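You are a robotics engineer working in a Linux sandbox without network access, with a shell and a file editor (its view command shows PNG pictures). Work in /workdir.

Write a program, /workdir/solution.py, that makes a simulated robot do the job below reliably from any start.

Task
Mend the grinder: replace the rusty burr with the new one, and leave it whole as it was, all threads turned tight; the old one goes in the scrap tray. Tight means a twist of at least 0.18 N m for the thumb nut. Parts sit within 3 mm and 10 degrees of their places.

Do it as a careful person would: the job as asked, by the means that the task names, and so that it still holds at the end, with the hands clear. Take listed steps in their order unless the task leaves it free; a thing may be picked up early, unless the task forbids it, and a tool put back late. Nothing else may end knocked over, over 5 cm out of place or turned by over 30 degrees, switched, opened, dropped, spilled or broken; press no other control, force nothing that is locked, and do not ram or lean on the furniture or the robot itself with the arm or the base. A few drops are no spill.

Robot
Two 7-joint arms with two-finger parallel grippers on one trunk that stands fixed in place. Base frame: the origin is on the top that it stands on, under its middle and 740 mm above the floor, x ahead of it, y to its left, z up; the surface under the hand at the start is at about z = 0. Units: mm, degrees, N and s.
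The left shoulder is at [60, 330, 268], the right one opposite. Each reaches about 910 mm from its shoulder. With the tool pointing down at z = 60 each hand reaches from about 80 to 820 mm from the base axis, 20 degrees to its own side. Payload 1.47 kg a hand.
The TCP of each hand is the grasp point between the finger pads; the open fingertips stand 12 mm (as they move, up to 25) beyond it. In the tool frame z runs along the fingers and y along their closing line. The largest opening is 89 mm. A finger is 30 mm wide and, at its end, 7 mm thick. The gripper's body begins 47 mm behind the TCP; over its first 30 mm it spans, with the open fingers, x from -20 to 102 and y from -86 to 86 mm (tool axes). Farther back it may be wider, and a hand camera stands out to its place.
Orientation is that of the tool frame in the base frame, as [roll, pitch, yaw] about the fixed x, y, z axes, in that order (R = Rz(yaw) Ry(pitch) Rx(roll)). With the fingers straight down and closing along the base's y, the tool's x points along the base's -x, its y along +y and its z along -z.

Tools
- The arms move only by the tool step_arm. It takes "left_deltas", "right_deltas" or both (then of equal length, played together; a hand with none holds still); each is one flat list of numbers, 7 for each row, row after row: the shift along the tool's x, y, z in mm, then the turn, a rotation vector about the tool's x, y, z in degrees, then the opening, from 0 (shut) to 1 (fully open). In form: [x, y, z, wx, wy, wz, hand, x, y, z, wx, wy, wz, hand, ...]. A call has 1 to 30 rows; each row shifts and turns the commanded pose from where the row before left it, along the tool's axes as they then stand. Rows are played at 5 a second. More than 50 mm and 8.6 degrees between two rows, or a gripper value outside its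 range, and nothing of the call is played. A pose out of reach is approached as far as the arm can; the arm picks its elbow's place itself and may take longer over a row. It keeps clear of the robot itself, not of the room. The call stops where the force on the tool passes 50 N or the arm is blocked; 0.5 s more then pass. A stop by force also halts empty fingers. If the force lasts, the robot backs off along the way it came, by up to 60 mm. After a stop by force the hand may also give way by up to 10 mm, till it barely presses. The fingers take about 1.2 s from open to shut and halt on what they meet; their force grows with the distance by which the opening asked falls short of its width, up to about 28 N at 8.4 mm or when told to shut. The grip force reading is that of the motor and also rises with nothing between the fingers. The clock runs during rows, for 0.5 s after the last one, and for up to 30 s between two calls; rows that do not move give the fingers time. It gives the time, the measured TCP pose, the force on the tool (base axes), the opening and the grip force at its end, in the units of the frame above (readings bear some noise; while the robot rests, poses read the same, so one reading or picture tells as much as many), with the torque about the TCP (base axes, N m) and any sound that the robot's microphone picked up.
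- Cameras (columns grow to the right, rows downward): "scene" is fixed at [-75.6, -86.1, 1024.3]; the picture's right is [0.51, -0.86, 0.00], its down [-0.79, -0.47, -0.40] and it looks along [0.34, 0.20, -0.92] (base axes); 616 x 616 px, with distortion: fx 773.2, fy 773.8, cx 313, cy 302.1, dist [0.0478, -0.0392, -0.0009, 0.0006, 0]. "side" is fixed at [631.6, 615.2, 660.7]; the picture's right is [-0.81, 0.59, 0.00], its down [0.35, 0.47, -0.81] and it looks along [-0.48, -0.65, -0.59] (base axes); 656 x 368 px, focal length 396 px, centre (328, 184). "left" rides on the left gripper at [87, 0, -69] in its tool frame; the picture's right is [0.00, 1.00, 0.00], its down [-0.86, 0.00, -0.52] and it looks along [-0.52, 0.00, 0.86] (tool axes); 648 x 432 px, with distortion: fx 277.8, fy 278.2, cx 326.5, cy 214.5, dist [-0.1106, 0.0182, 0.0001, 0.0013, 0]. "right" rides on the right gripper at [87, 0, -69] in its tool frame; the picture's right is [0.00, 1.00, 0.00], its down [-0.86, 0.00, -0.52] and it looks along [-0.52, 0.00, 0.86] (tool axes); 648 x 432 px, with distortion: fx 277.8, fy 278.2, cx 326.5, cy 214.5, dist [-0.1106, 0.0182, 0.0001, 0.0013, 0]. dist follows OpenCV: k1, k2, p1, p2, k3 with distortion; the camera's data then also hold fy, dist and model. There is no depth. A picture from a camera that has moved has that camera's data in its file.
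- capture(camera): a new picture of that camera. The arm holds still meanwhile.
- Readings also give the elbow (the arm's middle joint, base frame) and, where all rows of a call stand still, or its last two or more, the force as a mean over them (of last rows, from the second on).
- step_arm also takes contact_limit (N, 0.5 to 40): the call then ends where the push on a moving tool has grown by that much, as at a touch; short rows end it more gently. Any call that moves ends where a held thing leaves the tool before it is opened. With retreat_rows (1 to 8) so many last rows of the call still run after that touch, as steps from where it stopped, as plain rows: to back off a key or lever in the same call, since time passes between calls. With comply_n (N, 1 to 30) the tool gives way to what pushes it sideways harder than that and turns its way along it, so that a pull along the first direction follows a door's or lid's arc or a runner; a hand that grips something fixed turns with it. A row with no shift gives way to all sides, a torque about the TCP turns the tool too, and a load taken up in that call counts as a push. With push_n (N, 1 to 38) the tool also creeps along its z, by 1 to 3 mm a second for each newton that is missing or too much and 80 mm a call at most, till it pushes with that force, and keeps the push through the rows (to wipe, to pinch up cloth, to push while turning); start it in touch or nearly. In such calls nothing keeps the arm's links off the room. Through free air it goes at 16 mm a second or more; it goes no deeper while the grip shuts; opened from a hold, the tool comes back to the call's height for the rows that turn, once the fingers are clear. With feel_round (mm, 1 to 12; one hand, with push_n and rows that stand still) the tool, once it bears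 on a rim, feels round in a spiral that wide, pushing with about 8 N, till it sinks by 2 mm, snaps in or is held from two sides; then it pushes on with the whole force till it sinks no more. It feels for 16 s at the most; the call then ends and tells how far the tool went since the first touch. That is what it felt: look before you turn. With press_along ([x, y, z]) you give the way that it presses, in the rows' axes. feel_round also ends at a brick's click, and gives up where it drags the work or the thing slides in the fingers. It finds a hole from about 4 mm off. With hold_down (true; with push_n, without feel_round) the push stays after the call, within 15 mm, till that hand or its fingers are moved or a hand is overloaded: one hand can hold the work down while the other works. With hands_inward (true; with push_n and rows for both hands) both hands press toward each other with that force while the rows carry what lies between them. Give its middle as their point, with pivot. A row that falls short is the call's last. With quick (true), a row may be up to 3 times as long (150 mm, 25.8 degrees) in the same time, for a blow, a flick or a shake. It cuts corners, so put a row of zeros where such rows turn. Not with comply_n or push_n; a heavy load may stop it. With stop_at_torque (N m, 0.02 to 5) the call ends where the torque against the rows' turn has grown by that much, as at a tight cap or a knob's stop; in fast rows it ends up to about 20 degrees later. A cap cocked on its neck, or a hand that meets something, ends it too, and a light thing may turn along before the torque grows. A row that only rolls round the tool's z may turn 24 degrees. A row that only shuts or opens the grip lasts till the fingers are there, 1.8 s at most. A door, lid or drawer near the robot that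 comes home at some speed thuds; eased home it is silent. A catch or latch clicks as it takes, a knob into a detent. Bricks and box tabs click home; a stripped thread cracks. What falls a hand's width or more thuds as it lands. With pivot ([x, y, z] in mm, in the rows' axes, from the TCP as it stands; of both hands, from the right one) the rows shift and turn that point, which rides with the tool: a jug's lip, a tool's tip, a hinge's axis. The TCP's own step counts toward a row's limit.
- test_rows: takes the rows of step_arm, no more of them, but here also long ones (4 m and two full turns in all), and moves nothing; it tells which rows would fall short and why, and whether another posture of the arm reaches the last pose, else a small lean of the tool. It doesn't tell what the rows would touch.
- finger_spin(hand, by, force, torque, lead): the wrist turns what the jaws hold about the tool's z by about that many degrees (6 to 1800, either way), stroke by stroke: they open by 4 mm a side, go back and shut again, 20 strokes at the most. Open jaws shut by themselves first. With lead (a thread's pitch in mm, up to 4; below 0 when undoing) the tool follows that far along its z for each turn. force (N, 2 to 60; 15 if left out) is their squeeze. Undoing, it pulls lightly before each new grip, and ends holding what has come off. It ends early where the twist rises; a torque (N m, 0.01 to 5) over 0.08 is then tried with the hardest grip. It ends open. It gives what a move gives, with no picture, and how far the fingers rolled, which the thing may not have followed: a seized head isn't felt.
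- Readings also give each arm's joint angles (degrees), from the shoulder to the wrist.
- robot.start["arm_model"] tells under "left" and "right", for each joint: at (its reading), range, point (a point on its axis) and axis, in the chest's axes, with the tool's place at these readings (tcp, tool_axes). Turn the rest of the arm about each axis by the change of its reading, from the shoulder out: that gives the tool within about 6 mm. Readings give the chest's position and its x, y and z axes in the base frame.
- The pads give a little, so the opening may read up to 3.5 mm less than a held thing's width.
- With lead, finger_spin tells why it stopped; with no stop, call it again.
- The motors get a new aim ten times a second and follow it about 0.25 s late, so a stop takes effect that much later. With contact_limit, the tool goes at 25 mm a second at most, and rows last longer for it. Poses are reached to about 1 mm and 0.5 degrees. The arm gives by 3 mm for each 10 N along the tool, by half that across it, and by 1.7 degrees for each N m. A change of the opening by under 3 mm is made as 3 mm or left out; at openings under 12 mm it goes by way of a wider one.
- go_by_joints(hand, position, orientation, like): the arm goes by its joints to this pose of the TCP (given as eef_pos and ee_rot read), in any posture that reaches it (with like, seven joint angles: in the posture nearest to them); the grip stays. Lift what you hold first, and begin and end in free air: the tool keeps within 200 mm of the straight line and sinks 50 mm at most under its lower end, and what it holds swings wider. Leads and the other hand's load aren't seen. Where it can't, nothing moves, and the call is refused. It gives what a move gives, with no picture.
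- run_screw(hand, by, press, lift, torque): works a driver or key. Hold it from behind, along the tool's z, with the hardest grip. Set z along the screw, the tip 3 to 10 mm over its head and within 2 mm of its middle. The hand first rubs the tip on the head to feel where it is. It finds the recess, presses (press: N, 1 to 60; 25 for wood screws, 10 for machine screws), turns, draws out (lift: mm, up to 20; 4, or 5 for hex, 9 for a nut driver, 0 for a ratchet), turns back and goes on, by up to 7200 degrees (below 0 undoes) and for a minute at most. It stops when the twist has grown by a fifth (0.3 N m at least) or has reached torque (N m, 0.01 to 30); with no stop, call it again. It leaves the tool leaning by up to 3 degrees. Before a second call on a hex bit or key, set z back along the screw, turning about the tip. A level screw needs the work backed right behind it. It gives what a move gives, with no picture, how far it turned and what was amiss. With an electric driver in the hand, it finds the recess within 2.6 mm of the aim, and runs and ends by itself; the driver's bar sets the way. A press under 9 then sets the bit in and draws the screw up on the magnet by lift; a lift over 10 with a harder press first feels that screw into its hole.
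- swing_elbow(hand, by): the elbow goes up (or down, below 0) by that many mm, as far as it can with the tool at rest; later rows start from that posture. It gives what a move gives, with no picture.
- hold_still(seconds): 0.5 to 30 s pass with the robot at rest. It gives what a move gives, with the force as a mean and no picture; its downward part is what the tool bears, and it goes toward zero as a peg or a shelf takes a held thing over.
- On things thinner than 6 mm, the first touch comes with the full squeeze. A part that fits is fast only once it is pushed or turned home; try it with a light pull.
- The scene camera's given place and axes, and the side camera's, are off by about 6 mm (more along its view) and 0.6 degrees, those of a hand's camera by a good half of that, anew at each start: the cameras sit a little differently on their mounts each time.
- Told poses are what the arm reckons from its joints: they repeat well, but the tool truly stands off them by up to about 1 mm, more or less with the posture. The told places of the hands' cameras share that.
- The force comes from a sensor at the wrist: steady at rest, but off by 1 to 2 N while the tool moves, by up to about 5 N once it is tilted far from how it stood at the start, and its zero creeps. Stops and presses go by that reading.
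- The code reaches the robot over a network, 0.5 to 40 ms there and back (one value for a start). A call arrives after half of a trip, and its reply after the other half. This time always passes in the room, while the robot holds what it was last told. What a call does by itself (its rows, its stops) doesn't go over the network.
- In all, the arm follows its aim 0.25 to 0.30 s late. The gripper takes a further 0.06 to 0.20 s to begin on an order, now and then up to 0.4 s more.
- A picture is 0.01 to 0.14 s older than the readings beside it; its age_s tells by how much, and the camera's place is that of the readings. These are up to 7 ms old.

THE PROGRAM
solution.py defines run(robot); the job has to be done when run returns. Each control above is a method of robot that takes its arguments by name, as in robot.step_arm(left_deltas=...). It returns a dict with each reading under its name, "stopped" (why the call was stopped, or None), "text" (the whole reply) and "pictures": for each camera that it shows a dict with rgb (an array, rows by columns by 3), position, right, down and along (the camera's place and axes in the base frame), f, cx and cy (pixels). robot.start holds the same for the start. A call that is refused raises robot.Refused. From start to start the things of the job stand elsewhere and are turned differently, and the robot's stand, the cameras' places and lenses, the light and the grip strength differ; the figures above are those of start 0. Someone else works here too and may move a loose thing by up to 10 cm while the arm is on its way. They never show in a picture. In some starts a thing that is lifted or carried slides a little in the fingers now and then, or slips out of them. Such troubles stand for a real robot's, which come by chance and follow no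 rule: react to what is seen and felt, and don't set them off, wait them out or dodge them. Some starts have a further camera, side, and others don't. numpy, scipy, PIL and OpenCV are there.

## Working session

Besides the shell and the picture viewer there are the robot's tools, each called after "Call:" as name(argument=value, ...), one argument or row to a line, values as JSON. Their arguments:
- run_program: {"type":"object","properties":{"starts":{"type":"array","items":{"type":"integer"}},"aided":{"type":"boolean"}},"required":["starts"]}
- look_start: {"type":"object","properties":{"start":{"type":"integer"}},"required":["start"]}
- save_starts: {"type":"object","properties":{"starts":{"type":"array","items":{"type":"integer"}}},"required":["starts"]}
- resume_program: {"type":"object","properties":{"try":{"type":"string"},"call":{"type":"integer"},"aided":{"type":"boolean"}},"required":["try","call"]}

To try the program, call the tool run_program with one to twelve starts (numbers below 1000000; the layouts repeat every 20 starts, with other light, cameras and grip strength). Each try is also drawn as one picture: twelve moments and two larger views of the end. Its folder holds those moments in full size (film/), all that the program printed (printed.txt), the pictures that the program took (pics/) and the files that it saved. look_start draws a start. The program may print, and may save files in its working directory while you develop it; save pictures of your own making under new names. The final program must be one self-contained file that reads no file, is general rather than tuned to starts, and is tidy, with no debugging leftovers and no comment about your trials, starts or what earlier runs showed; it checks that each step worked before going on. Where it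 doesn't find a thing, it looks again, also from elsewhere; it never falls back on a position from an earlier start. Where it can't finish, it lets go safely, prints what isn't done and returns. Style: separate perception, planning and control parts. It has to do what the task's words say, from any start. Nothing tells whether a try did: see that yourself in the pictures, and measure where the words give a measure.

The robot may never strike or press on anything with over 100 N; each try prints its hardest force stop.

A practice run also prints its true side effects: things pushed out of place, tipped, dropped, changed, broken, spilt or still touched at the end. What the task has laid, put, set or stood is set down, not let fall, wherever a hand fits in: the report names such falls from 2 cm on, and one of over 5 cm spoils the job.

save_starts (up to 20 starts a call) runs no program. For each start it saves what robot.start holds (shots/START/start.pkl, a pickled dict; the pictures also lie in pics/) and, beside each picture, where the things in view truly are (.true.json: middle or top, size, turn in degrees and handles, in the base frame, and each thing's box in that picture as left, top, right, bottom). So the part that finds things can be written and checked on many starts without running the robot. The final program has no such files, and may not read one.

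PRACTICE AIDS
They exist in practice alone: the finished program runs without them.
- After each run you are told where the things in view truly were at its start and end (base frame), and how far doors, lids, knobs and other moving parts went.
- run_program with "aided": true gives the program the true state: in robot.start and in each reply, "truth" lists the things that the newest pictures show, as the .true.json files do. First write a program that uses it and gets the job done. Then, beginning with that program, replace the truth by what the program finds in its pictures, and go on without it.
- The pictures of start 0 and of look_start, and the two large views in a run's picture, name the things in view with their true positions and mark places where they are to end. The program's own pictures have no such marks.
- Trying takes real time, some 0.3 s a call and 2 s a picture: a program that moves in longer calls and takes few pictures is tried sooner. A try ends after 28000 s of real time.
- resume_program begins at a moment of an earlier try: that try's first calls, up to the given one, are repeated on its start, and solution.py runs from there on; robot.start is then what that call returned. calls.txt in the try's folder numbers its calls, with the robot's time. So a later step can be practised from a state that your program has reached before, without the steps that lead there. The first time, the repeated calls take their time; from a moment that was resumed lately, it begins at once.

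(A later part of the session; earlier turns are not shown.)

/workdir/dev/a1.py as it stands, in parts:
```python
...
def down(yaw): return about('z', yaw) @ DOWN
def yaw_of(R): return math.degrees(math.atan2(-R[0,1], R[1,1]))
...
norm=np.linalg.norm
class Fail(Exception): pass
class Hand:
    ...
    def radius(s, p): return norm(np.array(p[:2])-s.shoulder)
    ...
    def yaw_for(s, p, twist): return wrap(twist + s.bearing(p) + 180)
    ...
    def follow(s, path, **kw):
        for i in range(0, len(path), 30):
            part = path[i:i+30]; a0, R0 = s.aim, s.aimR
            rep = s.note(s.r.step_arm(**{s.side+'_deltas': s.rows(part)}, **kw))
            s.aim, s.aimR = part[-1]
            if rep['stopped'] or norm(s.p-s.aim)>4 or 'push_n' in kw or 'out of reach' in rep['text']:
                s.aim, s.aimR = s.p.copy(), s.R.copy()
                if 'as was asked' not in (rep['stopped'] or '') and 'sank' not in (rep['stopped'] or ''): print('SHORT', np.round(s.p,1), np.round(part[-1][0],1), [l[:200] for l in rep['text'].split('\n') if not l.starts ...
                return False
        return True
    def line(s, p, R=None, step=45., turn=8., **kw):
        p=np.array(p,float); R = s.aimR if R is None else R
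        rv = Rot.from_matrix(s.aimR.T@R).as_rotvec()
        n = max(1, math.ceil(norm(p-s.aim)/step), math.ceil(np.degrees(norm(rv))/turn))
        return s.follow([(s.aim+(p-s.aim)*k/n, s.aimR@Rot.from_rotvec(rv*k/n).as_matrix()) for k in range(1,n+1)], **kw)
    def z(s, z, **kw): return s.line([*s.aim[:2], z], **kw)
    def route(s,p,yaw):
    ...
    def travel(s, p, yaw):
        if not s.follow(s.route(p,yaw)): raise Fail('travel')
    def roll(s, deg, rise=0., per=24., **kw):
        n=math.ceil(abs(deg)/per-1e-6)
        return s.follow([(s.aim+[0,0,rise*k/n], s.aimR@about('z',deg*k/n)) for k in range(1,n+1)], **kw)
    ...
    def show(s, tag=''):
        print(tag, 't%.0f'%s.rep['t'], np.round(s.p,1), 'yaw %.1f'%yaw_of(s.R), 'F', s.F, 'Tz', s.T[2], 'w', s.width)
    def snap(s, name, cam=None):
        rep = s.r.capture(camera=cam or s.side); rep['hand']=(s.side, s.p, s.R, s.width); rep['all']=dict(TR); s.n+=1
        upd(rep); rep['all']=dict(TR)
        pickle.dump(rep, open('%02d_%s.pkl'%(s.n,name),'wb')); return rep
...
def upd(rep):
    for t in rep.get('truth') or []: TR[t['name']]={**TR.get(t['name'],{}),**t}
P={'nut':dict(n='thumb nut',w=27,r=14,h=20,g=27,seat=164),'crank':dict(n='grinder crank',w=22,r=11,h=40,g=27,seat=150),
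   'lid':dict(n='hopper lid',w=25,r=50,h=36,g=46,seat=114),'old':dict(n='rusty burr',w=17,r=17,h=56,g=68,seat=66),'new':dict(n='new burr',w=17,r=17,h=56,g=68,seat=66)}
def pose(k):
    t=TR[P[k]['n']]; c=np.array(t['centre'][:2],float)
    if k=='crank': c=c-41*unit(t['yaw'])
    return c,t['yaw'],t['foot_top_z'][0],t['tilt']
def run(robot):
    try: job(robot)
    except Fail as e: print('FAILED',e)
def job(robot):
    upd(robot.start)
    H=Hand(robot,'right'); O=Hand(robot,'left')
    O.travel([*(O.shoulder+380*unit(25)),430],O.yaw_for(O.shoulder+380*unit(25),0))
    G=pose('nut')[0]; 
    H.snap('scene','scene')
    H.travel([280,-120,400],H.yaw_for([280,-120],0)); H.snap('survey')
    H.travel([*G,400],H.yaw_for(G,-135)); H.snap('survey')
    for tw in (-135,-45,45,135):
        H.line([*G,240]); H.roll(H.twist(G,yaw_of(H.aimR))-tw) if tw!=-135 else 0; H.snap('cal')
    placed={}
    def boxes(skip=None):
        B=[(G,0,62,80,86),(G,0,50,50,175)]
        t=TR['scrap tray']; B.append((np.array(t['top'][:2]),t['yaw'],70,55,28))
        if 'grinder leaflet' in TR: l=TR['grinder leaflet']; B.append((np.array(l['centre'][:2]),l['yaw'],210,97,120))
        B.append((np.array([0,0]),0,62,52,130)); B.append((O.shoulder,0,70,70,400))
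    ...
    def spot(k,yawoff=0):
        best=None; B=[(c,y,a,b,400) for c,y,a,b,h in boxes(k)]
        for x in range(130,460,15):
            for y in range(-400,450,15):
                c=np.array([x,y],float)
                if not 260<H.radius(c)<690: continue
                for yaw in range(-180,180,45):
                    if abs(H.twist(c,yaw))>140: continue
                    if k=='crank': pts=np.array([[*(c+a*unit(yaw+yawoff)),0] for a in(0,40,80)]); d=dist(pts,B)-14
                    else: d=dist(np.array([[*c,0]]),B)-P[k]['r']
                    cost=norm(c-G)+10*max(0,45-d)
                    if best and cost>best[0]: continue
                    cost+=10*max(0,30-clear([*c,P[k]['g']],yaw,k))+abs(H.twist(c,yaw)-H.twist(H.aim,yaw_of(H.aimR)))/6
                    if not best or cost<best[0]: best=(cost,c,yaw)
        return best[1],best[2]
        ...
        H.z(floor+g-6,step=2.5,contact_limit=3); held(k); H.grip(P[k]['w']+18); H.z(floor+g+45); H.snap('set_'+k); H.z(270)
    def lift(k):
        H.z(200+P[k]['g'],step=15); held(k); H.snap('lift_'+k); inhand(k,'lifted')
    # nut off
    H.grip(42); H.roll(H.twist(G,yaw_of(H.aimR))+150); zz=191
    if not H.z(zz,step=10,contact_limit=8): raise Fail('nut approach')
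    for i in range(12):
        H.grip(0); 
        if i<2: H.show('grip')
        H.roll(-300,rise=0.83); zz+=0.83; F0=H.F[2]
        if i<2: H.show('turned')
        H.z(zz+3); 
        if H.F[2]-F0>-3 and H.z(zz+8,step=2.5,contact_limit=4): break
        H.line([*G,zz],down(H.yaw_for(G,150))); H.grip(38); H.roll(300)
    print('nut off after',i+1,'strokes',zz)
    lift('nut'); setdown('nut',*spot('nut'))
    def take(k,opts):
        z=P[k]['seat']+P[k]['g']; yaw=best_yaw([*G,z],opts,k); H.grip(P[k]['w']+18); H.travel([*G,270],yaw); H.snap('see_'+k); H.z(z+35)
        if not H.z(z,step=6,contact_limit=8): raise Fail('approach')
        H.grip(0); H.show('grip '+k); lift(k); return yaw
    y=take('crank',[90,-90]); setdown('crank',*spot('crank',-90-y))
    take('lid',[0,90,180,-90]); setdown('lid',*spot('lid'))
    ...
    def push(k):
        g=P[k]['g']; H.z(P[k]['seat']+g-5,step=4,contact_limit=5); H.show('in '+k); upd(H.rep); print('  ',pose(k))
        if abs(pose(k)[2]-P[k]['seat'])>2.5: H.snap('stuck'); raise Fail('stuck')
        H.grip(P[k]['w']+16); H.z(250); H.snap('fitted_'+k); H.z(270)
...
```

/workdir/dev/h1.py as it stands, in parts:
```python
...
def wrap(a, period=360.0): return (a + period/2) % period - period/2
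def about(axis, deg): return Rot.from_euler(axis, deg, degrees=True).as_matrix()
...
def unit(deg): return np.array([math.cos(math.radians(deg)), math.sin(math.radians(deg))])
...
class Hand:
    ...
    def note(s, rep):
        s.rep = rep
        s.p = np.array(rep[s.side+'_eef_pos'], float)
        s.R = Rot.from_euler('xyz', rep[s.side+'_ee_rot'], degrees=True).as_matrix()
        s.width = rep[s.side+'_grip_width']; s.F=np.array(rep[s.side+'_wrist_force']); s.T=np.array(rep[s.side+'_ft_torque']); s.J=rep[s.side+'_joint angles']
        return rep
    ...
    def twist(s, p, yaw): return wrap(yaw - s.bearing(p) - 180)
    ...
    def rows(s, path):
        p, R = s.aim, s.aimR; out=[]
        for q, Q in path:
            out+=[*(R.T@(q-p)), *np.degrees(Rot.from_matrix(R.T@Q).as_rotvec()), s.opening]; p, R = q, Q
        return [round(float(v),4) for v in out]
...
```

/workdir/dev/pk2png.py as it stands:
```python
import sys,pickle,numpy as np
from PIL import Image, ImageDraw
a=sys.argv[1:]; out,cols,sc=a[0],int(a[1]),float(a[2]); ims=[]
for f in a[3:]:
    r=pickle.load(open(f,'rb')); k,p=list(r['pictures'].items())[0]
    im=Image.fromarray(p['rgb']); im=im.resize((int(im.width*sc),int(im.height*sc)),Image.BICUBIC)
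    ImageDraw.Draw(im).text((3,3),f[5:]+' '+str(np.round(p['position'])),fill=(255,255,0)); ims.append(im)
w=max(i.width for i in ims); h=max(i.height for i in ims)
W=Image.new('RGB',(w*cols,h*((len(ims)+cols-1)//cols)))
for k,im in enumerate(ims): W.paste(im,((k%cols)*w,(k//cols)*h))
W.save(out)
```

```bash
cd /workdir; head -24 runs/015_start0/printed.txt
```

```text
travel aim [270. 120. 400.] err [-0.1  0.2  0.7] F [ 0.  -0.2  0.2] w 88.7 None []
grip aim [270. 120. 400.] err [-0.1  0.8 -0.1] F [ 0.  -0.2 -0.1] w 41.6 None []
down aim [270. 120. 240.] err [ 0.4  0.6 -0.2] F [ 0.2 -0.3 -0.2] w 41.6 None []
down aim [270. 120. 191.] err [ 0.3  0.7 -0.4] F [ 0.1 -0.2  0. ] w 41.6 None []
shut aim [270. 120. 191.] err [ 0.8  0.7 -0.4] F [ 1.4 -0.1  0.1] w 27.6 None []
roll aim [270.  120.  191.8] err [ 1.   0.7 -0.2] F [ 3.   2.2 -2.1] w 27.2 None []
pull aim [270.  120.  194.8] err [ 1.   0.7 -3.2] F [ 4.3  4.9 -8.2] w 27.2 None []
back aim [270.  120.  191.8] err [ 1.   0.7 -0.2] F [ 2.9  1.2 -1.8] w 27.2 None []
open aim [270.  120.  191.8] err [0.1 0.3 0.9] F [ 0.2 -0.1 -0.1] w 38.4 None []
rollback aim [270.  120.  191.8] err [ 0.  -0.2  0.8] F [ 0.1 -0.2  0. ] w 38.4 None []
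shut aim [270.  120.  191.8] err [ 0.9 -0.1  0.7] F [ 2.6 -0.8  0.4] w 28.9 None []
roll aim [270.  120.  192.7] err [0.4 0.  0.8] F [ 0.7 -1.2  0.2] w 28.9 None []
pull aim [270.  120.  195.7] err [ 0.4  0.  -2.2] F [ 1.9  2.4 -6.4] w 28.9 None []
pull2 aim [270.4 120.  193.5] err [0. 0. 0.] F [ 0.4 -0.5 -0.4] w 28.9 stopped in row 2 (right hand): the force on the tool changed by as much as was asked; the commanded pose now lies on the row's line, as far along as the tool got ["stopped in row 2 (right hand): the force on the tool changed by as much as was asked; the commanded pose now lies on the row's line, as far along as t"]
back aim [270.4 120.  192.7] err [0.  0.  0.8] F [-0.2 -1.5  2.4] w 28.9 None []
open aim [270.4 120.  192.7] err [ 0.   0.  -0.3] F [ 0.3 -0.2 -0.1] w 38.0 None []
off aim [272.  120.  192.7] err [-0.7  0.7 -0.1] F [ 0.2 -0.1 -0.1] w 38.0 None []
  shut aim [272.  120.  192.7] err [-0.8  0.6  0. ] F [-0.8  2.3 -0.1] w 28.9 None []
  open aim [272.  120.  192.7] err [ 0.5  0.2 -0.1] F [ 0.1 -0.1 -0.2] w 38.0 None []
off aim [270.  122.  192.7] err [-0.1  0.5 -0.3] F [ 0.1 -0.5 -0.1] w 38.0 None []
  shut aim [270.  122.  192.7] err [ 1.3 -1.  -0.2] F [ 1.9 -4.1  1. ] w 28.9 None []
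  open aim [270.  122.  192.7] err [ 1.3 -0.9 -0.2] F [ 0.3 -0.4 -0.1] w 38.0 None []
off aim [268.  120.  192.7] err [-0.1  0.  -0.4] F [ 0.1 -0.2 -0.1] w 38.0 None []
  shut aim [268.  120.  192.7] err [ 0.5 -0.8 -0.1] F [ 1.1 -2.7  0.9] w 28.9 None []
```

```bash
cd /workdir; python - <<'E'
s=open('dev/a1.py').read()
s=s.replace("""            if rep['stopped'] or norm(s.p-s.aim)>4 or 'push_n' in kw or 'out of reach' in rep['text']:
                s.aim, s.aimR = s.p.copy(), s.R.copy()
""","""            if rep['stopped'] or 'push_n' in kw or 'out of reach' in rep['text']:
                s.aim, s.aimR = s.p.copy(), s.R.copy()
                if "row's line" in (rep['stopped'] or ''):
                    d=part[-1][0]-a0; s.aim=a0+d*(d@(s.p-a0))/max(d@d,1e-6) if norm(d)>2 else part[-1][0]
                    s.aimR=down(yaw_of(s.R)) if 'stop_at_torque' in kw else R0
""")
s=s.replace("""        if not s.follow(s.route(p,yaw)): raise Fail('travel')
""","""        if not s.follow(s.route(p,yaw)): raise Fail('travel')
        s.aim=s.aim+0.5*(s.p-s.aim); s.line(p) if norm(s.aim-p)>0.6 else 0
""")
s=s.replace("260<H.radius(c)<690","260<H.radius(c)<640")
s=s.replace("H.travel([*G,400],H.yaw_for(G,-135)); H.snap('survey')","H.travel([*G,290],H.yaw_for(G,-135)); H.snap('survey')")
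s=s.replace("""        H.z(zz+3); 
        if H.F[2]-F0>-3 and H.z(zz+8,step=2.5,contact_limit=4): break
""","""        H.z(zz+4); 
        if H.F[2]-F0>-3.5: break
""")
s=s.replace("""H.show('in '+k); upd(H.rep); print('  ',pose(k))
""","""upd(H.rep); print('in',k,np.round(H.p,1),pose(k))
        if H.p[2]>P[k]['seat']+g+4:
            H.follow([(H.aim,H.aimR)]*2,push_n=5,feel_round=3); print(H.rep['stopped']); H.show('felt')
            H.z(P[k]['seat']+g-5,step=4,contact_limit=5); upd(H.rep); print('in',k,np.round(H.p,1),pose(k))
""")
s=s.replace("if i<2: H.show('grip')","pass").replace("if i<2: H.show('turned')","pass")
open('dev/a1.py','w').write(s)
E
cp dev/a1.py solution.py
```

```text
(no output)
```

Call:
run_program(
  starts=[0],
  aided=true,
)

```text
start 0: the program ran to its end; ended at 197 s after 134 calls; force stops 0; side effects: none; picture: runs/016_start0/film.png
truly, at the start (base frame, mm): new burr middle [150.0, -14.0, 28.0], turned 39.0 degrees; hopper lid middle [270.0, 120.0, 132.0], turned -90.0 degrees; grinder crank middle [270.0, 79.0, 170.0], turned -90.0 degrees; thumb nut middle [270.0, 120.0, 174.0], turned -90.0 degrees; scrap tray top [251.0, -123.0, 4.0], turned 88.0 degrees; grounds drawer middle [255.0, 120.0, 24.0], slid to 0.0 (shut 0.0, open 60.0); grinder leaflet middle [534.0, 61.0, 133.0], turned -101.0 degrees
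truly, at the end (base frame, mm): new burr middle [85.0, -49.0, 13.0], turned 145.0 degrees; hopper lid middle [264.0, 276.0, 18.0], turned -90.0 degrees; grinder crank middle [312.0, -279.0, 20.0], turned -134.0 degrees; thumb nut middle [145.0, 124.0, 10.0], turned 121.0 degrees; rusty burr middle [250.0, -124.0, 32.0], turned -120.0 degrees; scrap tray top [251.0, -123.0, 4.0], turned 88.0 degrees; grounds drawer middle [255.0, 120.0, 24.0], slid to 0.0 (shut 0.0, open 60.0); scrap tray middle [251.0, -123.0, 14.0], turned 88.0 degrees; grinder leaflet middle [534.0, 61.0, 133.0], turned -101.0 degrees
truly, parts that move: grounds drawer slides from 0 (shut) to 60 (open) mm: 0 at the start, 0 to 0 on the way, 0 at the end
nut off after 8 strokes 197.6400000000001
  lifted nut t112 w 28.9 in hand [-0.   0.2 30.8] dyaw 121 tilt 0
  low nut t117 w 28.9 in hand [-0.1 -1.1 30.7] dyaw 121 tilt 0
grip crank t131 [270.4 119.8 177.3] yaw -90.0 F [-0.1 -0.4  0.2] Tz -0.03 w 22.4
  lifted crank t133 w 22.4 in hand [-0.5 -0.3 36.4] dyaw 1 tilt 7
  low crank t137 w 22.4 in hand [-1.3 -1.1 36. ] dyaw 1 tilt 6
grip lid t152 [270.4 119.9 159.9] yaw -90.1 F [ 0.  -0.1  0.2] Tz 0.01 w 24.9
  lifted lid t153 w 24.9 in hand [-0.1 -0.4 46.4] dyaw 0 tilt 0
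  low lid t158 w 24.9 in hand [ 0.3 -0.6 49.1] dyaw 0 tilt 0
grip old t170 [270.  120.  134.4] yaw -90.1 F [ 1.3 -0.2  0.1] Tz -0.01 w 17.3
  lifted old t173 w 17.3 in hand [ 0.1 -1.  68.7] dyaw 0 tilt 0
  low old t176 w 17.3 in hand [-0.1 -0.9 71.4] dyaw -0 tilt 0
  gripped new t192 w 17.3 in hand [ 0.2  1.2 67.7] dyaw -90 tilt 0
SHORT [150.6 -14.  257. ] [150.  -13.8 268. ] ['stopped in row 4 (right hand): the held thing left the tool; the commanded pose is now the measured one']
LOST new hand at [151. -14. 257.] {'name': 'new burr', 'centre': [85.0, -49.0, 13.0], 'size': [33.0, 33.0, 56.0], 'yaw': 145.0, 'tilt': 98, 'foot_top_z': [-11.0, 37.0]}
FAILED lost
```

Call:
run_program(
  starts=[1,2,3,4],
  aided=true,
)

```text
start 1: the program ran to its end; ended at 365 s after 238 calls; force stops 0; side effects: none; picture: runs/017_start1/film.png
truly, at the start (base frame, mm): new burr middle [200.0, -36.0, 28.0], turned 90.0 degrees; hopper lid middle [170.0, 120.0, 132.0], turned -90.0 degrees; grinder crank middle [170.0, 79.0, 170.0], turned -90.0 degrees; thumb nut middle [170.0, 120.0, 174.0], turned -90.0 degrees; scrap tray top [220.0, -190.0, 4.0], turned -90.0 degrees; grinder leaflet middle [488.0, 35.0, 133.0], turned -100.0 degrees; grounds drawer middle [155.0, 120.0, 24.0], slid to 0.0 (shut 0.0, open 60.0)
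truly, at the end (base frame, mm): new burr middle [170.0, 120.0, 94.0], turned 90.0 degrees; hopper lid middle [170.0, 120.0, 132.0], turned 0.0 degrees; grinder crank middle [168.0, 80.0, 170.0], turned -93.0 degrees; thumb nut middle [170.0, 120.0, 174.0], turned 156.0 degrees; rusty burr middle [237.0, -176.0, 32.0], turned -120.0 degrees; scrap tray top [220.0, -190.0, 4.0], turned -90.0 degrees; grounds drawer middle [155.0, 120.0, 24.0], slid to 0.0 (shut 0.0, open 60.0); grinder leaflet middle [488.0, 35.0, 133.0], turned -100.0 degrees; scrap tray middle [220.0, -190.0, 14.0], turned -90.0 degrees
truly, parts that move: grounds drawer slides from 0 (shut) to 60 (open) mm: 0 at the start, 0 to 0 on the way, 0 at the end
fted nut t112 w 28.8 in hand [-0.4  0.5 29.7] dyaw 106 tilt 0
  low nut t120 w 28.8 in hand [-0.5 -0.2 30. ] dyaw 105 tilt 0
grip crank t136 [170.6 120.  177.9] yaw -90.1 F [0.4 0.1 0.5] Tz -0.01 w 22.4
  lifted crank t138 w 22.4 in hand [-0.5 -1.1 33.6] dyaw 1 tilt 4
  low crank t142 w 22.4 in hand [-0.5 -1.  33.3] dyaw 1 tilt 4
grip lid t156 [170.  120.2 160.2] yaw -90.1 F [ 0.1  0.3 -0.2] Tz -0.01 w 24.8
  lifted lid t157 w 24.8 in hand [ 0.2 -0.4 46.5] dyaw 0 tilt 0
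  low lid t162 w 24.8 in hand [-0.  -0.3 46.7] dyaw 0 tilt 0
grip old t176 [169.7 120.3 134.6] yaw -0.2 F [-0.1 -0.1  0. ] Tz 0.0 w 17.2
  lifted old t178 w 17.2 in hand [-0.5 -0.3 68.5] dyaw -90 tilt 0
  low old t182 w 17.2 in hand [-0.2  0.  69. ] dyaw -90 tilt 0
  gripped new t198 w 17.2 in hand [-0.4 -0.1 67.8] dyaw 90 tilt 0
  over new t202 w 17.2 in hand [-0.1  0.1 68. ] dyaw 90 tilt 0
in new [169.8 120.7 134. ] (array([170., 120.]), 90.0, 66.0, 0)
  gripped lid t225 w 24.8 in hand [-0.4  0.1 46. ] dyaw 0 tilt 0
  over lid t229 w 24.8 in hand [-0.1 -0.4 45.8] dyaw 0 tilt 0
in lid [170.5 120.3 160. ] (array([170., 120.]), 0.0, 114.0, 0)
  gripped crank t246 w 22.4 in hand [ 0.2 -0.1 26.8] dyaw -1 tilt 0
  over crank t252 w 22.4 in hand [-0.3  0.  26.9] dyaw -1 tilt 0
in crank [170.2 120.6 176.6] (array([169.71554866, 119.9937555 ]), -91.0, 150.0, 0)
  gripped nut t266 w 28.8 in hand [-0.3 -1.  28.2] dyaw 105 tilt 0
  over nut t273 w 28.8 in hand [ 0.6  0.2 27.7] dyaw 105 tilt 0
felt t281 [170.4 120.1 198. ] yaw 46.5 F [0.6 0.4 0.4] Tz 0.01 w 28.8
(array([170., 120.]), 151.0, 170.0, 0)
0 True [170.5 120.  197.4] yaw 106 [-0.2 -0.5  2.9] 0.04 (-150.0, 169.0)
1 True [170.5 119.9 195.5] yaw 106 [0.4 0.2 0. ] 0.02 (-90.0, 168.0)
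2 True [170.5 120.2 194.2] yaw 106 [0.2 0.3 0.3] 0.01 (-30.0, 167.0)
3 True [170.5 120.  192.7] yaw 106 [ 2.9 -0.6  0. ] 0.03 (30.0, 167.0)
4 True [170.5 119.9 191.1] yaw 106 [0.9 0.3 0.2] 0.03 (90.0, 166.0)
5 True [170.5 119.8 189.9] yaw 106 [ 0.5 -0.1  0.3] -0.03 (150.0, 165.0)
6 True [170.6 119.9 189.7] yaw 106 [-0.3  0.1  2.6] 0.02 (-150.0, 164.0)
SHORT [170.2 119.9 188.8] [170.  120.  191.1] ['stopped in row 3 (right hand): the torque grew by the amount asked; the commanded pose is now the measured one']
7 False [170.2 119.9 188.8] yaw -1 [0.2 0.7 0. ] -0.02 (169.0, 164.0)
[(np.float64(0.02), 167.0), (np.float64(-0.02), 167.0), (np.float64(-0.04), 166.0), (np.float64(0.04), 163.0), (np.float64(0.28), 161.0), (np.float64(0.3), 159.0), (np.float64(0.36), 157.0)]

start 2: the program ran to its end; ended at 12 s after 5 calls; force stops 0; side effects: none; picture: runs/017_start2/film.png
truly, at the start (base frame, mm): new burr middle [87.0, 222.0, 28.0], turned 141.0 degrees; hopper lid middle [220.0, 270.0, 132.0], turned -90.0 degrees; grinder crank middle [220.0, 229.0, 170.0], turned -90.0 degrees; thumb nut middle [220.0, 270.0, 174.0], turned -90.0 degrees; scrap tray top [270.0, -40.0, 4.0], turned -90.0 degrees; scrap tray middle [270.0, -40.0, 14.0], turned -90.0 degrees; grinder leaflet middle [576.0, 212.0, 133.0], turned -98.0 degrees
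truly, at the end (base frame, mm): new burr middle [87.0, 222.0, 28.0], turned 141.0 degrees; hopper lid middle [220.0, 270.0, 132.0], turned -90.0 degrees; grinder crank middle [220.0, 229.0, 170.0], turned -90.0 degrees; thumb nut middle [220.0, 270.0, 174.0], turned -90.0 degrees; scrap tray top [270.0, -40.0, 4.0], turned -90.0 degrees; grounds drawer middle [205.0, 270.0, 24.0], slid to 0.0 (shut 0.0, open 60.0); grinder leaflet middle [576.0, 212.0, 133.0], turned -98.0 degrees; scrap tray middle [270.0, -40.0, 14.0], turned -90.0 degrees
truly, parts that move: grounds drawer slides from 0 (shut) to 60 (open) mm: 0 at the start, 0 to 0 on the way, 0 at the end
SHORT [221.6 254.2 294.2] [220. 270. 290.] ['right hand out of reach, approached as far as the arm can: row 13 (row 13: the arm would meet the other arm; short by 17.0 mm and 4.0 degrees)']
FAILED travel

start 3: the program ran to its end; ended at 116 s after 71 calls; force stops 0; side effects: none; picture: runs/017_start3/film.png
truly, at the start (base frame, mm): new burr middle [345.0, -3.0, 28.0], turned 38.0 degrees; hopper lid middle [270.0, 120.0, 132.0], turned -90.0 degrees; grinder crank middle [270.0, 79.0, 170.0], turned -90.0 degrees; thumb nut middle [270.0, 120.0, 174.0], turned -90.0 degrees; scrap tray top [209.0, -38.0, 4.0], turned 20.0 degrees; grounds drawer middle [255.0, 120.0, 24.0], slid to 0.0 (shut 0.0, open 60.0); grinder leaflet middle [612.0, 162.0, 133.0], turned -87.0 degrees; scrap tray middle [209.0, -38.0, 14.0], turned 20.0 degrees
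truly, at the end (base frame, mm): new burr middle [345.0, -3.0, 28.0], turned 38.0 degrees; hopper lid middle [270.0, 120.0, 132.0], turned -90.0 degrees; grinder crank middle [270.0, 78.0, 166.0], turned -89.0 degrees; thumb nut middle [-17.0, 170.0, 10.0], turned -6.0 degrees; scrap tray top [209.0, -38.0, 4.0], turned 20.0 degrees; grounds drawer middle [255.0, 120.0, 24.0], slid to 0.0 (shut 0.0, open 60.0); scrap tray middle [209.0, -38.0, 14.0], turned 20.0 degrees
truly, parts that move: grounds drawer slides from 0 (shut) to 60 (open) mm: 0 at the start, 0 to 0 on the way, 0 at the end
nut off after 8 strokes 197.6400000000001
  lifted nut t112 w 28.8 in hand [ 1.5  0.7 29.7] dyaw 120 tilt 1
SHORT [151.2 124.6 231.4] [145. 125. 227.] ['heard: thud', 'stopped in row 5 (right hand): the held thing left the tool; the commanded pose is now the measured one']
LOST nut hand at [151. 125. 231.] {'name': 'thumb nut', 'centre': [-17.0, 170.0, 10.0], 'size': [27.0, 27.0, 20.0], 'yaw': -6.0, 'tilt': 153, 'foot_top_z': [-7.0, 28.0]}
FAILED lost

start 4: the program ran to its end; ended at 43 s after 33 calls; force stops 0; side effects: none; picture: runs/017_start4/film.png
truly, at the start (base frame, mm): new burr middle [387.0, 89.0, 28.0], turned -70.0 degrees; hopper lid middle [220.0, 170.0, 132.0], turned -90.0 degrees; grinder crank middle [220.0, 129.0, 170.0], turned -90.0 degrees; thumb nut middle [220.0, 170.0, 174.0], turned -90.0 degrees; scrap tray top [270.0, -140.0, 4.0], turned -90.0 degrees; grinder leaflet middle [570.0, 44.0, 133.0], turned -93.0 degrees
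truly, at the end (base frame, mm): new burr middle [387.0, 89.0, 28.0], turned -70.0 degrees; hopper lid middle [220.0, 170.0, 132.0], turned -90.0 degrees; grinder crank middle [220.0, 129.0, 169.0], turned -89.0 degrees; thumb nut middle [220.0, 170.0, 175.0], turned -33.0 degrees; scrap tray top [270.0, -140.0, 4.0], turned -90.0 degrees; grounds drawer middle [205.0, 170.0, 24.0], slid to 0.0 (shut 0.0, open 60.0); scrap tray middle [270.0, -140.0, 14.0], turned -90.0 degrees; grinder leaflet middle [570.0, 44.0, 133.0], turned -93.0 degrees
truly, parts that move: grounds drawer slides from 0 (shut) to 60 (open) mm: 0 at the start, 0 to 0 on the way, 0 at the end
SHORT [219.6 170.3 240.7] [220. 170. 240.] ['right hand out of reach, approached as far as the arm can: row 1 (row 1: the arm would meet the other arm; short by 0.0 mm and 23.0 degrees)']
SHORT [220.1 170.3 239.6] [220. 170. 240.] ['right hand out of reach, approached as far as the arm can: row 1 (row 1: the arm would meet the other arm; short by 0.0 mm and 21.0 degrees)']
SHORT [220.1 170.5 192.2] [220.1 170.3 191.8] ['right hand out of reach, approached as far as the arm can: row 8 (row 8: the arm would meet the other arm; short by 0.0 mm and 6.0 degrees)']
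SHORT [220.1 170.5 192.2] [220.  170.  191.8] ['right hand out of reach, approached as far as the arm can: row 1 (row 1: the arm would meet the other arm; short by 0.0 mm and 8.0 degrees)']
SHORT [219.5 170.1 195.9] [220.1 170.5 192.2] ["right hand out of reach, approached as far as the arm can: row 11 (row 11: the arm would meet the robot's body; short by 0.0 mm and 17.0 degrees)"]
SHORT [220.3 170.7 196.8] [219.5 170.1 196.7] ['right hand out of reach, approached as far as the arm can: row 11 (row 11: the arm would meet the other arm; short by 0.0 mm and 17.0 degrees)']
nut off after 2 strokes 192.66000000000003
SHORT [219.7 169.8 227.2] [220.3 170.7 227. ] ['stopped in row 3 (right hand): the held thing left the tool; the commanded pose is now the measured one']
LOST nut hand at [220. 170. 227.] {'name': 'thumb nut', 'centre': [220.0, 170.0, 175.0], 'size': [27.0, 27.0, 20.0], 'yaw': -33.0, 'tilt': 0, 'foot_top_z': [165.0, 185.0]}
FAILED lost
```

```bash
cd /workdir; python dev/pk2png.py tmp/a.png 3 0.95 runs/016_start0/*lost*.pkl runs/016_start0/*survey*.pkl runs/017_start3/*lost*.pkl runs/017_start3/*survey*.pkl runs/017_start1/*done.pkl
```

```text
(no output)
```

View /workdir/tmp/a.png

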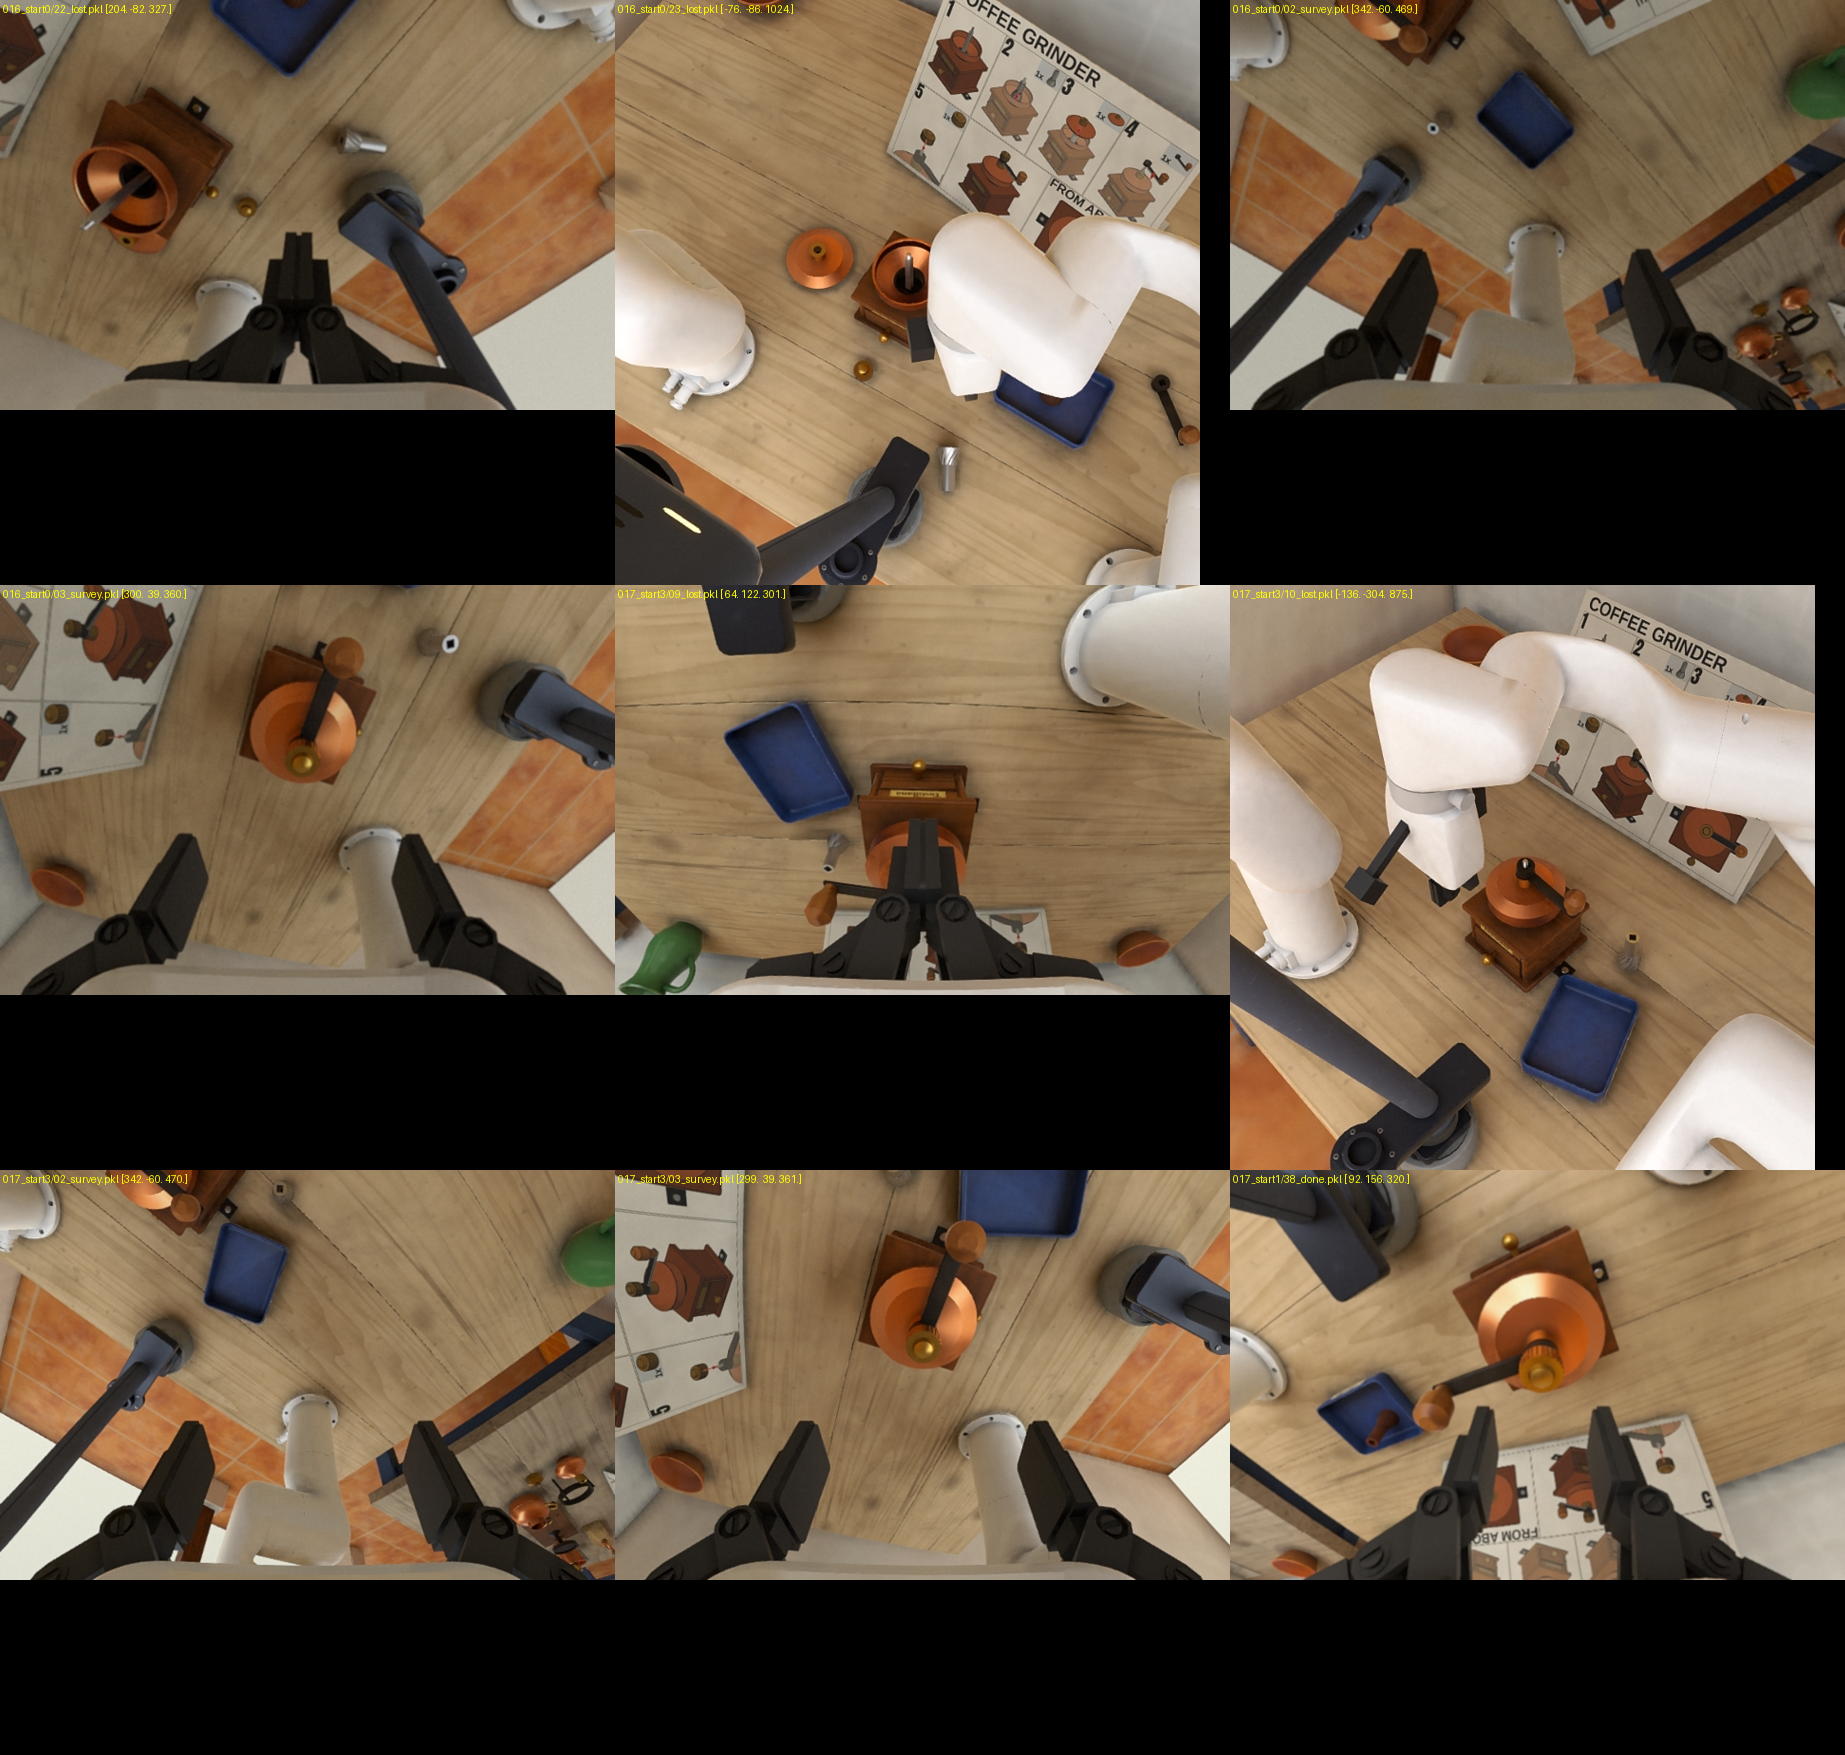

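```bash
cd /workdir; python - <<'E'
s=open('dev/a1.py').read()
open('dev/h1.py','w').write(s[:s.index('def run(robot):')])
E
cat > dev/e14.py <<'E'
import re,time
def run(robot):
    upd(robot.start); H=Hand(robot,'right'); O=Hand(robot,'left'); G=pose('nut')[0]
    def scan():
        out=[]
        for z in (265,191,134):
            for sg in(1,-1):
                path=[(np.array([*G,z]),H.aimR)]+[(np.array([*G,z]),H.aimR@about('z',-sg*10*k)) for k in range(1,27)]
                t=robot.test_rows(right_deltas=H.rows(path))['text']; m=re.search(r'row (\d+) \((.{0,60})',t)
                out.append((z,round(H.twist(G,yaw_of(H.aimR))+sg*10*(int(m.group(1))-2)),m.group(2)[-45:]) if m else (z,'all'))
        print(out)
    for b in (45,75):
        p=O.shoulder+340*unit(b); O.travel([*p,400],O.yaw_for(p,0)); print('rows',b,O.J,O.rep['left_elbow'])
        if b==45:
            try: H.travel([*G,270],H.yaw_for(G,-60))
            except Fail: pass
        scan(); H.snap('s','scene')
    for b in (75,45,100):
        p=O.shoulder+340*unit(b)
        try: O.note(robot.go_by_joints(hand='left',position=[*p,400],orientation=[180,0,wrap(O.yaw_for(p,0)+180)],like=[-b,-20,0,70,0,90,0]))
        except robot.Refused as e: print('refused',e)
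        print('joints',b,O.J,O.rep['left_elbow'],O.rep['t']); scan(); H.snap('s','scene')
E
cat dev/h1.py dev/e14.py > solution.py
```

```text
(no output)
```

Call:
run_program(
  starts=[2,4],
  aided=true,
)

```text
start 2: the program ran to its end; ended at 12 s after 41 calls; force stops 0; side effects: none; picture: runs/018_start2/film.png
truly, at the start (base frame, mm): new burr middle [87.0, 222.0, 28.0], turned 141.0 degrees; hopper lid middle [220.0, 270.0, 132.0], turned -90.0 degrees; grinder crank middle [220.0, 229.0, 170.0], turned -90.0 degrees; thumb nut middle [220.0, 270.0, 174.0], turned -90.0 degrees; scrap tray top [270.0, -40.0, 4.0], turned -90.0 degrees; scrap tray middle [270.0, -40.0, 14.0], turned -90.0 degrees; grinder leaflet middle [576.0, 212.0, 133.0], turned -98.0 degrees
truly, at the end (base frame, mm): new burr middle [87.0, 222.0, 28.0], turned 141.0 degrees; hopper lid middle [220.0, 270.0, 132.0], turned -90.0 degrees; grinder crank middle [220.0, 229.0, 170.0], turned -90.0 degrees; thumb nut middle [220.0, 270.0, 174.0], turned -90.0 degrees; scrap tray top [270.0, -40.0, 4.0], turned -90.0 degrees; grounds drawer middle [205.0, 270.0, 24.0], slid to 0.0 (shut 0.0, open 60.0); grinder leaflet middle [576.0, 212.0, 133.0], turned -98.0 degrees; scrap tray middle [270.0, -40.0, 14.0], turned -90.0 degrees
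truly, parts that move: grounds drawer slides from 0 (shut) to 60 (open) mm: 0 at the start, 0 to 0 on the way, 0 at the end
rows 45 [-57.8, -25.2, 9.3, 112.6, 3.9, 92.4, -4.6] [26.0, 260.0, 554.9]
[(265, 'all'), (265, 'all'), (191, 'all'), (191, 'all'), (134, 'all'), (134, 'all')]
rows 75 [-57.6, -25.4, -12.6, 112.2, -5.3, 92.8, 5.7] [7.9, 269.0, 555.0]
[(265, 'all'), (265, 'all'), (191, 'all'), (191, 'all'), (134, 'all'), (134, 'all')]
refused it found no way there; nothing moved
joints 75 [-57.6, -25.4, -12.6, 112.2, -5.3, 92.8, 5.7] [7.9, 269.0, 555.0] 10.5
[(265, 'all'), (265, 'all'), (191, 'all'), (191, 'all'), (134, 'all'), (134, 'all')]
joints 45 [-43.9, -24.7, -0.6, 112.5, -0.5, 92.2, 0.4] [6.0, 279.0, 556.2] 11.9
[(265, 'all'), (265, 'all'), (191, 'all'), (191, 'all'), (134, 'all'), (134, 'all')]
refused it found no way there; nothing moved
joints 100 [-43.9, -24.7, -0.6, 112.5, -0.5, 92.2, 0.4] [6.0, 279.0, 556.2] 11.9
[(265, 'all'), (265, 'all'), (191, 'all'), (191, 'all'), (134, 'all'), (134, 'all')]

start 4: the program ran to its end; ended at 16 s after 41 calls; force stops 0; side effects: none; picture: runs/018_start4/film.png
truly, at the start (base frame, mm): new burr middle [387.0, 89.0, 28.0], turned -70.0 degrees; hopper lid middle [220.0, 170.0, 132.0], turned -90.0 degrees; grinder crank middle [220.0, 129.0, 170.0], turned -90.0 degrees; thumb nut middle [220.0, 170.0, 174.0], turned -90.0 degrees; scrap tray top [270.0, -140.0, 4.0], turned -90.0 degrees; grinder leaflet middle [570.0, 44.0, 133.0], turned -93.0 degrees
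truly, at the end (base frame, mm): new burr middle [387.0, 89.0, 28.0], turned -70.0 degrees; hopper lid middle [220.0, 170.0, 132.0], turned -90.0 degrees; grinder crank middle [220.0, 129.0, 170.0], turned -90.0 degrees; thumb nut middle [220.0, 170.0, 174.0], turned -90.0 degrees; scrap tray top [270.0, -140.0, 4.0], turned -90.0 degrees; grounds drawer middle [205.0, 170.0, 24.0], slid to 0.0 (shut 0.0, open 60.0); scrap tray middle [270.0, -140.0, 14.0], turned -90.0 degrees; grinder leaflet middle [570.0, 44.0, 133.0], turned -93.0 degrees
truly, parts that move: grounds drawer slides from 0 (shut) to 60 (open) mm: 0 at the start, 0 to 0 on the way, 0 at the end
rows 45 [-69.4, -26.5, 17.4, 112.4, 7.6, 92.9, -8.5] [44.9, 243.9, 552.9]
[(265, 'all'), (265, 'all'), (191, 'all'), (191, 'all'), (134, 'all'), (134, 'all')]
rows 75 [-83.5, -25.0, 6.4, 112.5, 2.4, 92.3, -2.4] [56.9, 253.1, 556.1]
[(265, 'all'), (265, 'all'), (191, 'all'), (191, 'all'), (134, 'all'), (134, 'all')]
joints 75 [-72.6, -24.9, -1.6, 112.6, -0.9, 92.3, 1.1] [35.9, 258.0, 556.1] 12.9
[(265, 'all'), (265, 'all'), (191, 'all'), (191, 'all'), (134, 'all'), (134, 'all')]
joints 45 [-43.7, -24.9, -0.9, 112.6, -0.4, 92.2, 0.2] [5.2, 278.1, 555.9] 14.4
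[(265, 'all'), (265, 'all'), (191, 'all'), (191, 'all'), (134, 'all'), (134, 'all')]
joints 100 [-100.5, -24.6, 0.4, 112.4, 0.1, 92.3, -0.3] [74.0, 257.0, 556.0] 16.4
[(265, 'all'), (265, 'all'), (191, 'all'), (191, 'all'), (134, 'all'), (134, 'all')]
```

```bash
cd /workdir; cat > dev/e14.py <<'E'
import re,time
def run(robot):
    upd(robot.start); H=Hand(robot,'right'); O=Hand(robot,'left'); G=pose('nut')[0]
    def scan():
        for z in (265,134):
            for sg in(1,-1):
                path=[(np.array([*G,z]),H.aimR)]+[(np.array([*G,z]),H.aimR@about('z',-sg*20*k)) for k in range(1,14)]
                t=robot.test_rows(right_deltas=H.rows(path))['text']; print('  ',z,sg,t[:330])
    for b,r in ((45,470),(20,470)):
        p=O.shoulder+r*unit(b); O.travel([*p,400],O.yaw_for(p,0)); print('rows',b,O.J,O.rep['left_elbow'])
        if b==45:
            try: H.travel([*G,270],H.yaw_for(G,-60))
            except Fail: pass
        scan(); H.snap('s','scene')
E
cat dev/h1.py dev/e14.py > solution.py
```

```text
(no output)
```

Call:
run_program(
  starts=[2],
  aided=true,
)

```text
start 2: the program ran to its end; ended at 10 s after 13 calls; force stops 0; side effects: none; picture: runs/019_start2/film.png
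truly, at the start (base frame, mm): new burr middle [87.0, 222.0, 28.0], turned 141.0 degrees; hopper lid middle [220.0, 270.0, 132.0], turned -90.0 degrees; grinder crank middle [220.0, 229.0, 170.0], turned -90.0 degrees; thumb nut middle [220.0, 270.0, 174.0], turned -90.0 degrees; scrap tray top [270.0, -40.0, 4.0], turned -90.0 degrees; scrap tray middle [270.0, -40.0, 14.0], turned -90.0 degrees; grinder leaflet middle [576.0, 212.0, 133.0], turned -98.0 degrees
truly, at the end (base frame, mm): new burr middle [87.0, 222.0, 28.0], turned 141.0 degrees; hopper lid middle [220.0, 270.0, 132.0], turned -90.0 degrees; grinder crank middle [220.0, 229.0, 170.0], turned -90.0 degrees; thumb nut middle [220.0, 270.0, 174.0], turned -90.0 degrees; scrap tray top [270.0, -40.0, 4.0], turned -90.0 degrees; grounds drawer middle [205.0, 270.0, 24.0], slid to 0.0 (shut 0.0, open 60.0); grinder leaflet middle [576.0, 212.0, 133.0], turned -98.0 degrees; scrap tray middle [270.0, -40.0, 14.0], turned -90.0 degrees
truly, parts that move: grounds drawer slides from 0 (shut) to 60 (open) mm: 0 at the start, 0 to 0 on the way, 0 at the end
8.0, -0.1, 91.7, -0.1] [98.0, 369.0, 560.9]
SHORT [242.4 218.5 308.4] [220. 270. 270.] ['right hand out of reach, approached as far as the arm can: row 17 (row 17: the arm would meet the other arm; short by 13.0 mm and 8.0 degrees)']
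   265 1 right hand would fall short: row 1, 2, 3, 4, 5, 6, 7, 8, 9, 10, 11, 12, 13, 14 (row 1: the arm would meet the other arm; short by 71.0 mm and 0.0 degrees; no clear posture reaches the last pose from here; it does with the tool turned by [11.0, 11.0, 0.0] degrees about the base axes)
   265 -1 right hand would fall short: row 1, 2, 3, 4, 5, 6, 7, 8, 9, 10, 11, 12, 13, 14 (row 1: the arm would meet the other arm; short by 71.0 mm and 0.0 degrees; no clear posture reaches the last pose from here)
   134 1 right hand would fall short: row 1, 2, 3, 4, 5, 6, 7, 8, 9, 10, 11, 12, 13, 14 (row 1: the arm would meet the other arm; short by 183.0 mm and 0.0 degrees; no clear posture reaches the last pose from here; it does with the tool turned by [0.0, 15.0, 0.0] degrees about the base axes)
   134 -1 right hand would fall short: row 1, 2, 3, 4, 5, 6, 7, 8, 9, 10, 11, 12, 13, 14 (row 1: the arm would meet the other arm; short by 183.0 mm and 0.0 degrees; no clear posture reaches the last pose from here; it does with the tool turned by [27.0, -13.0, 0.0] degrees about the base axes)
rows 20 [-80.8, 0.9, 61.5, 88.2, -0.9, 91.7, 0.7] [109.9, 352.0, 561.0]
   265 1 right hand would fall short: row 1, 2, 3, 4, 5, 6, 7, 8, 9, 10, 11, 12, 13, 14 (row 1: the arm would meet the other arm; short by 69.0 mm and 0.0 degrees; no clear posture reaches the last pose from here; it does with the tool turned by [11.0, 11.0, 0.0] degrees about the base axes)
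   265 -1 right hand would fall short: row 1, 2, 3, 4, 5, 6, 7, 8, 9, 10, 11, 12, 13, 14 (row 1: the arm would meet the other arm; short by 69.0 mm and 0.0 degrees; no clear posture reaches the last pose from here)
   134 1 right hand would fall short: row 1, 2, 3, 4, 5, 6, 7, 8, 9, 10, 11, 12, 13, 14 (row 1: the arm would meet the other arm; short by 177.0 mm and 0.0 degrees; no clear posture reaches the last pose from here; it does with the tool turned by [0.0, 15.0, 0.0] degrees about the base axes)
   134 -1 right hand would fall short: row 1, 2, 3, 4, 5, 6, 7, 8, 9, 10, 11, 12, 13, 14 (row 1: the arm would meet the other arm; short by 177.0 mm and 0.0 degrees; no clear posture reaches the last pose from here; it does with the tool turned by [27.0, -13.0, 0.0] degrees about the base axes)
```

```bash
cd /workdir; python dev/pk2png.py tmp/a.png 4 0.7 runs/018_start2/0{1,4}*.pkl runs/019_start2/*.pkl runs/018_start4/0{1,3,4,5}*.pkl
```

```text
(no output)
```

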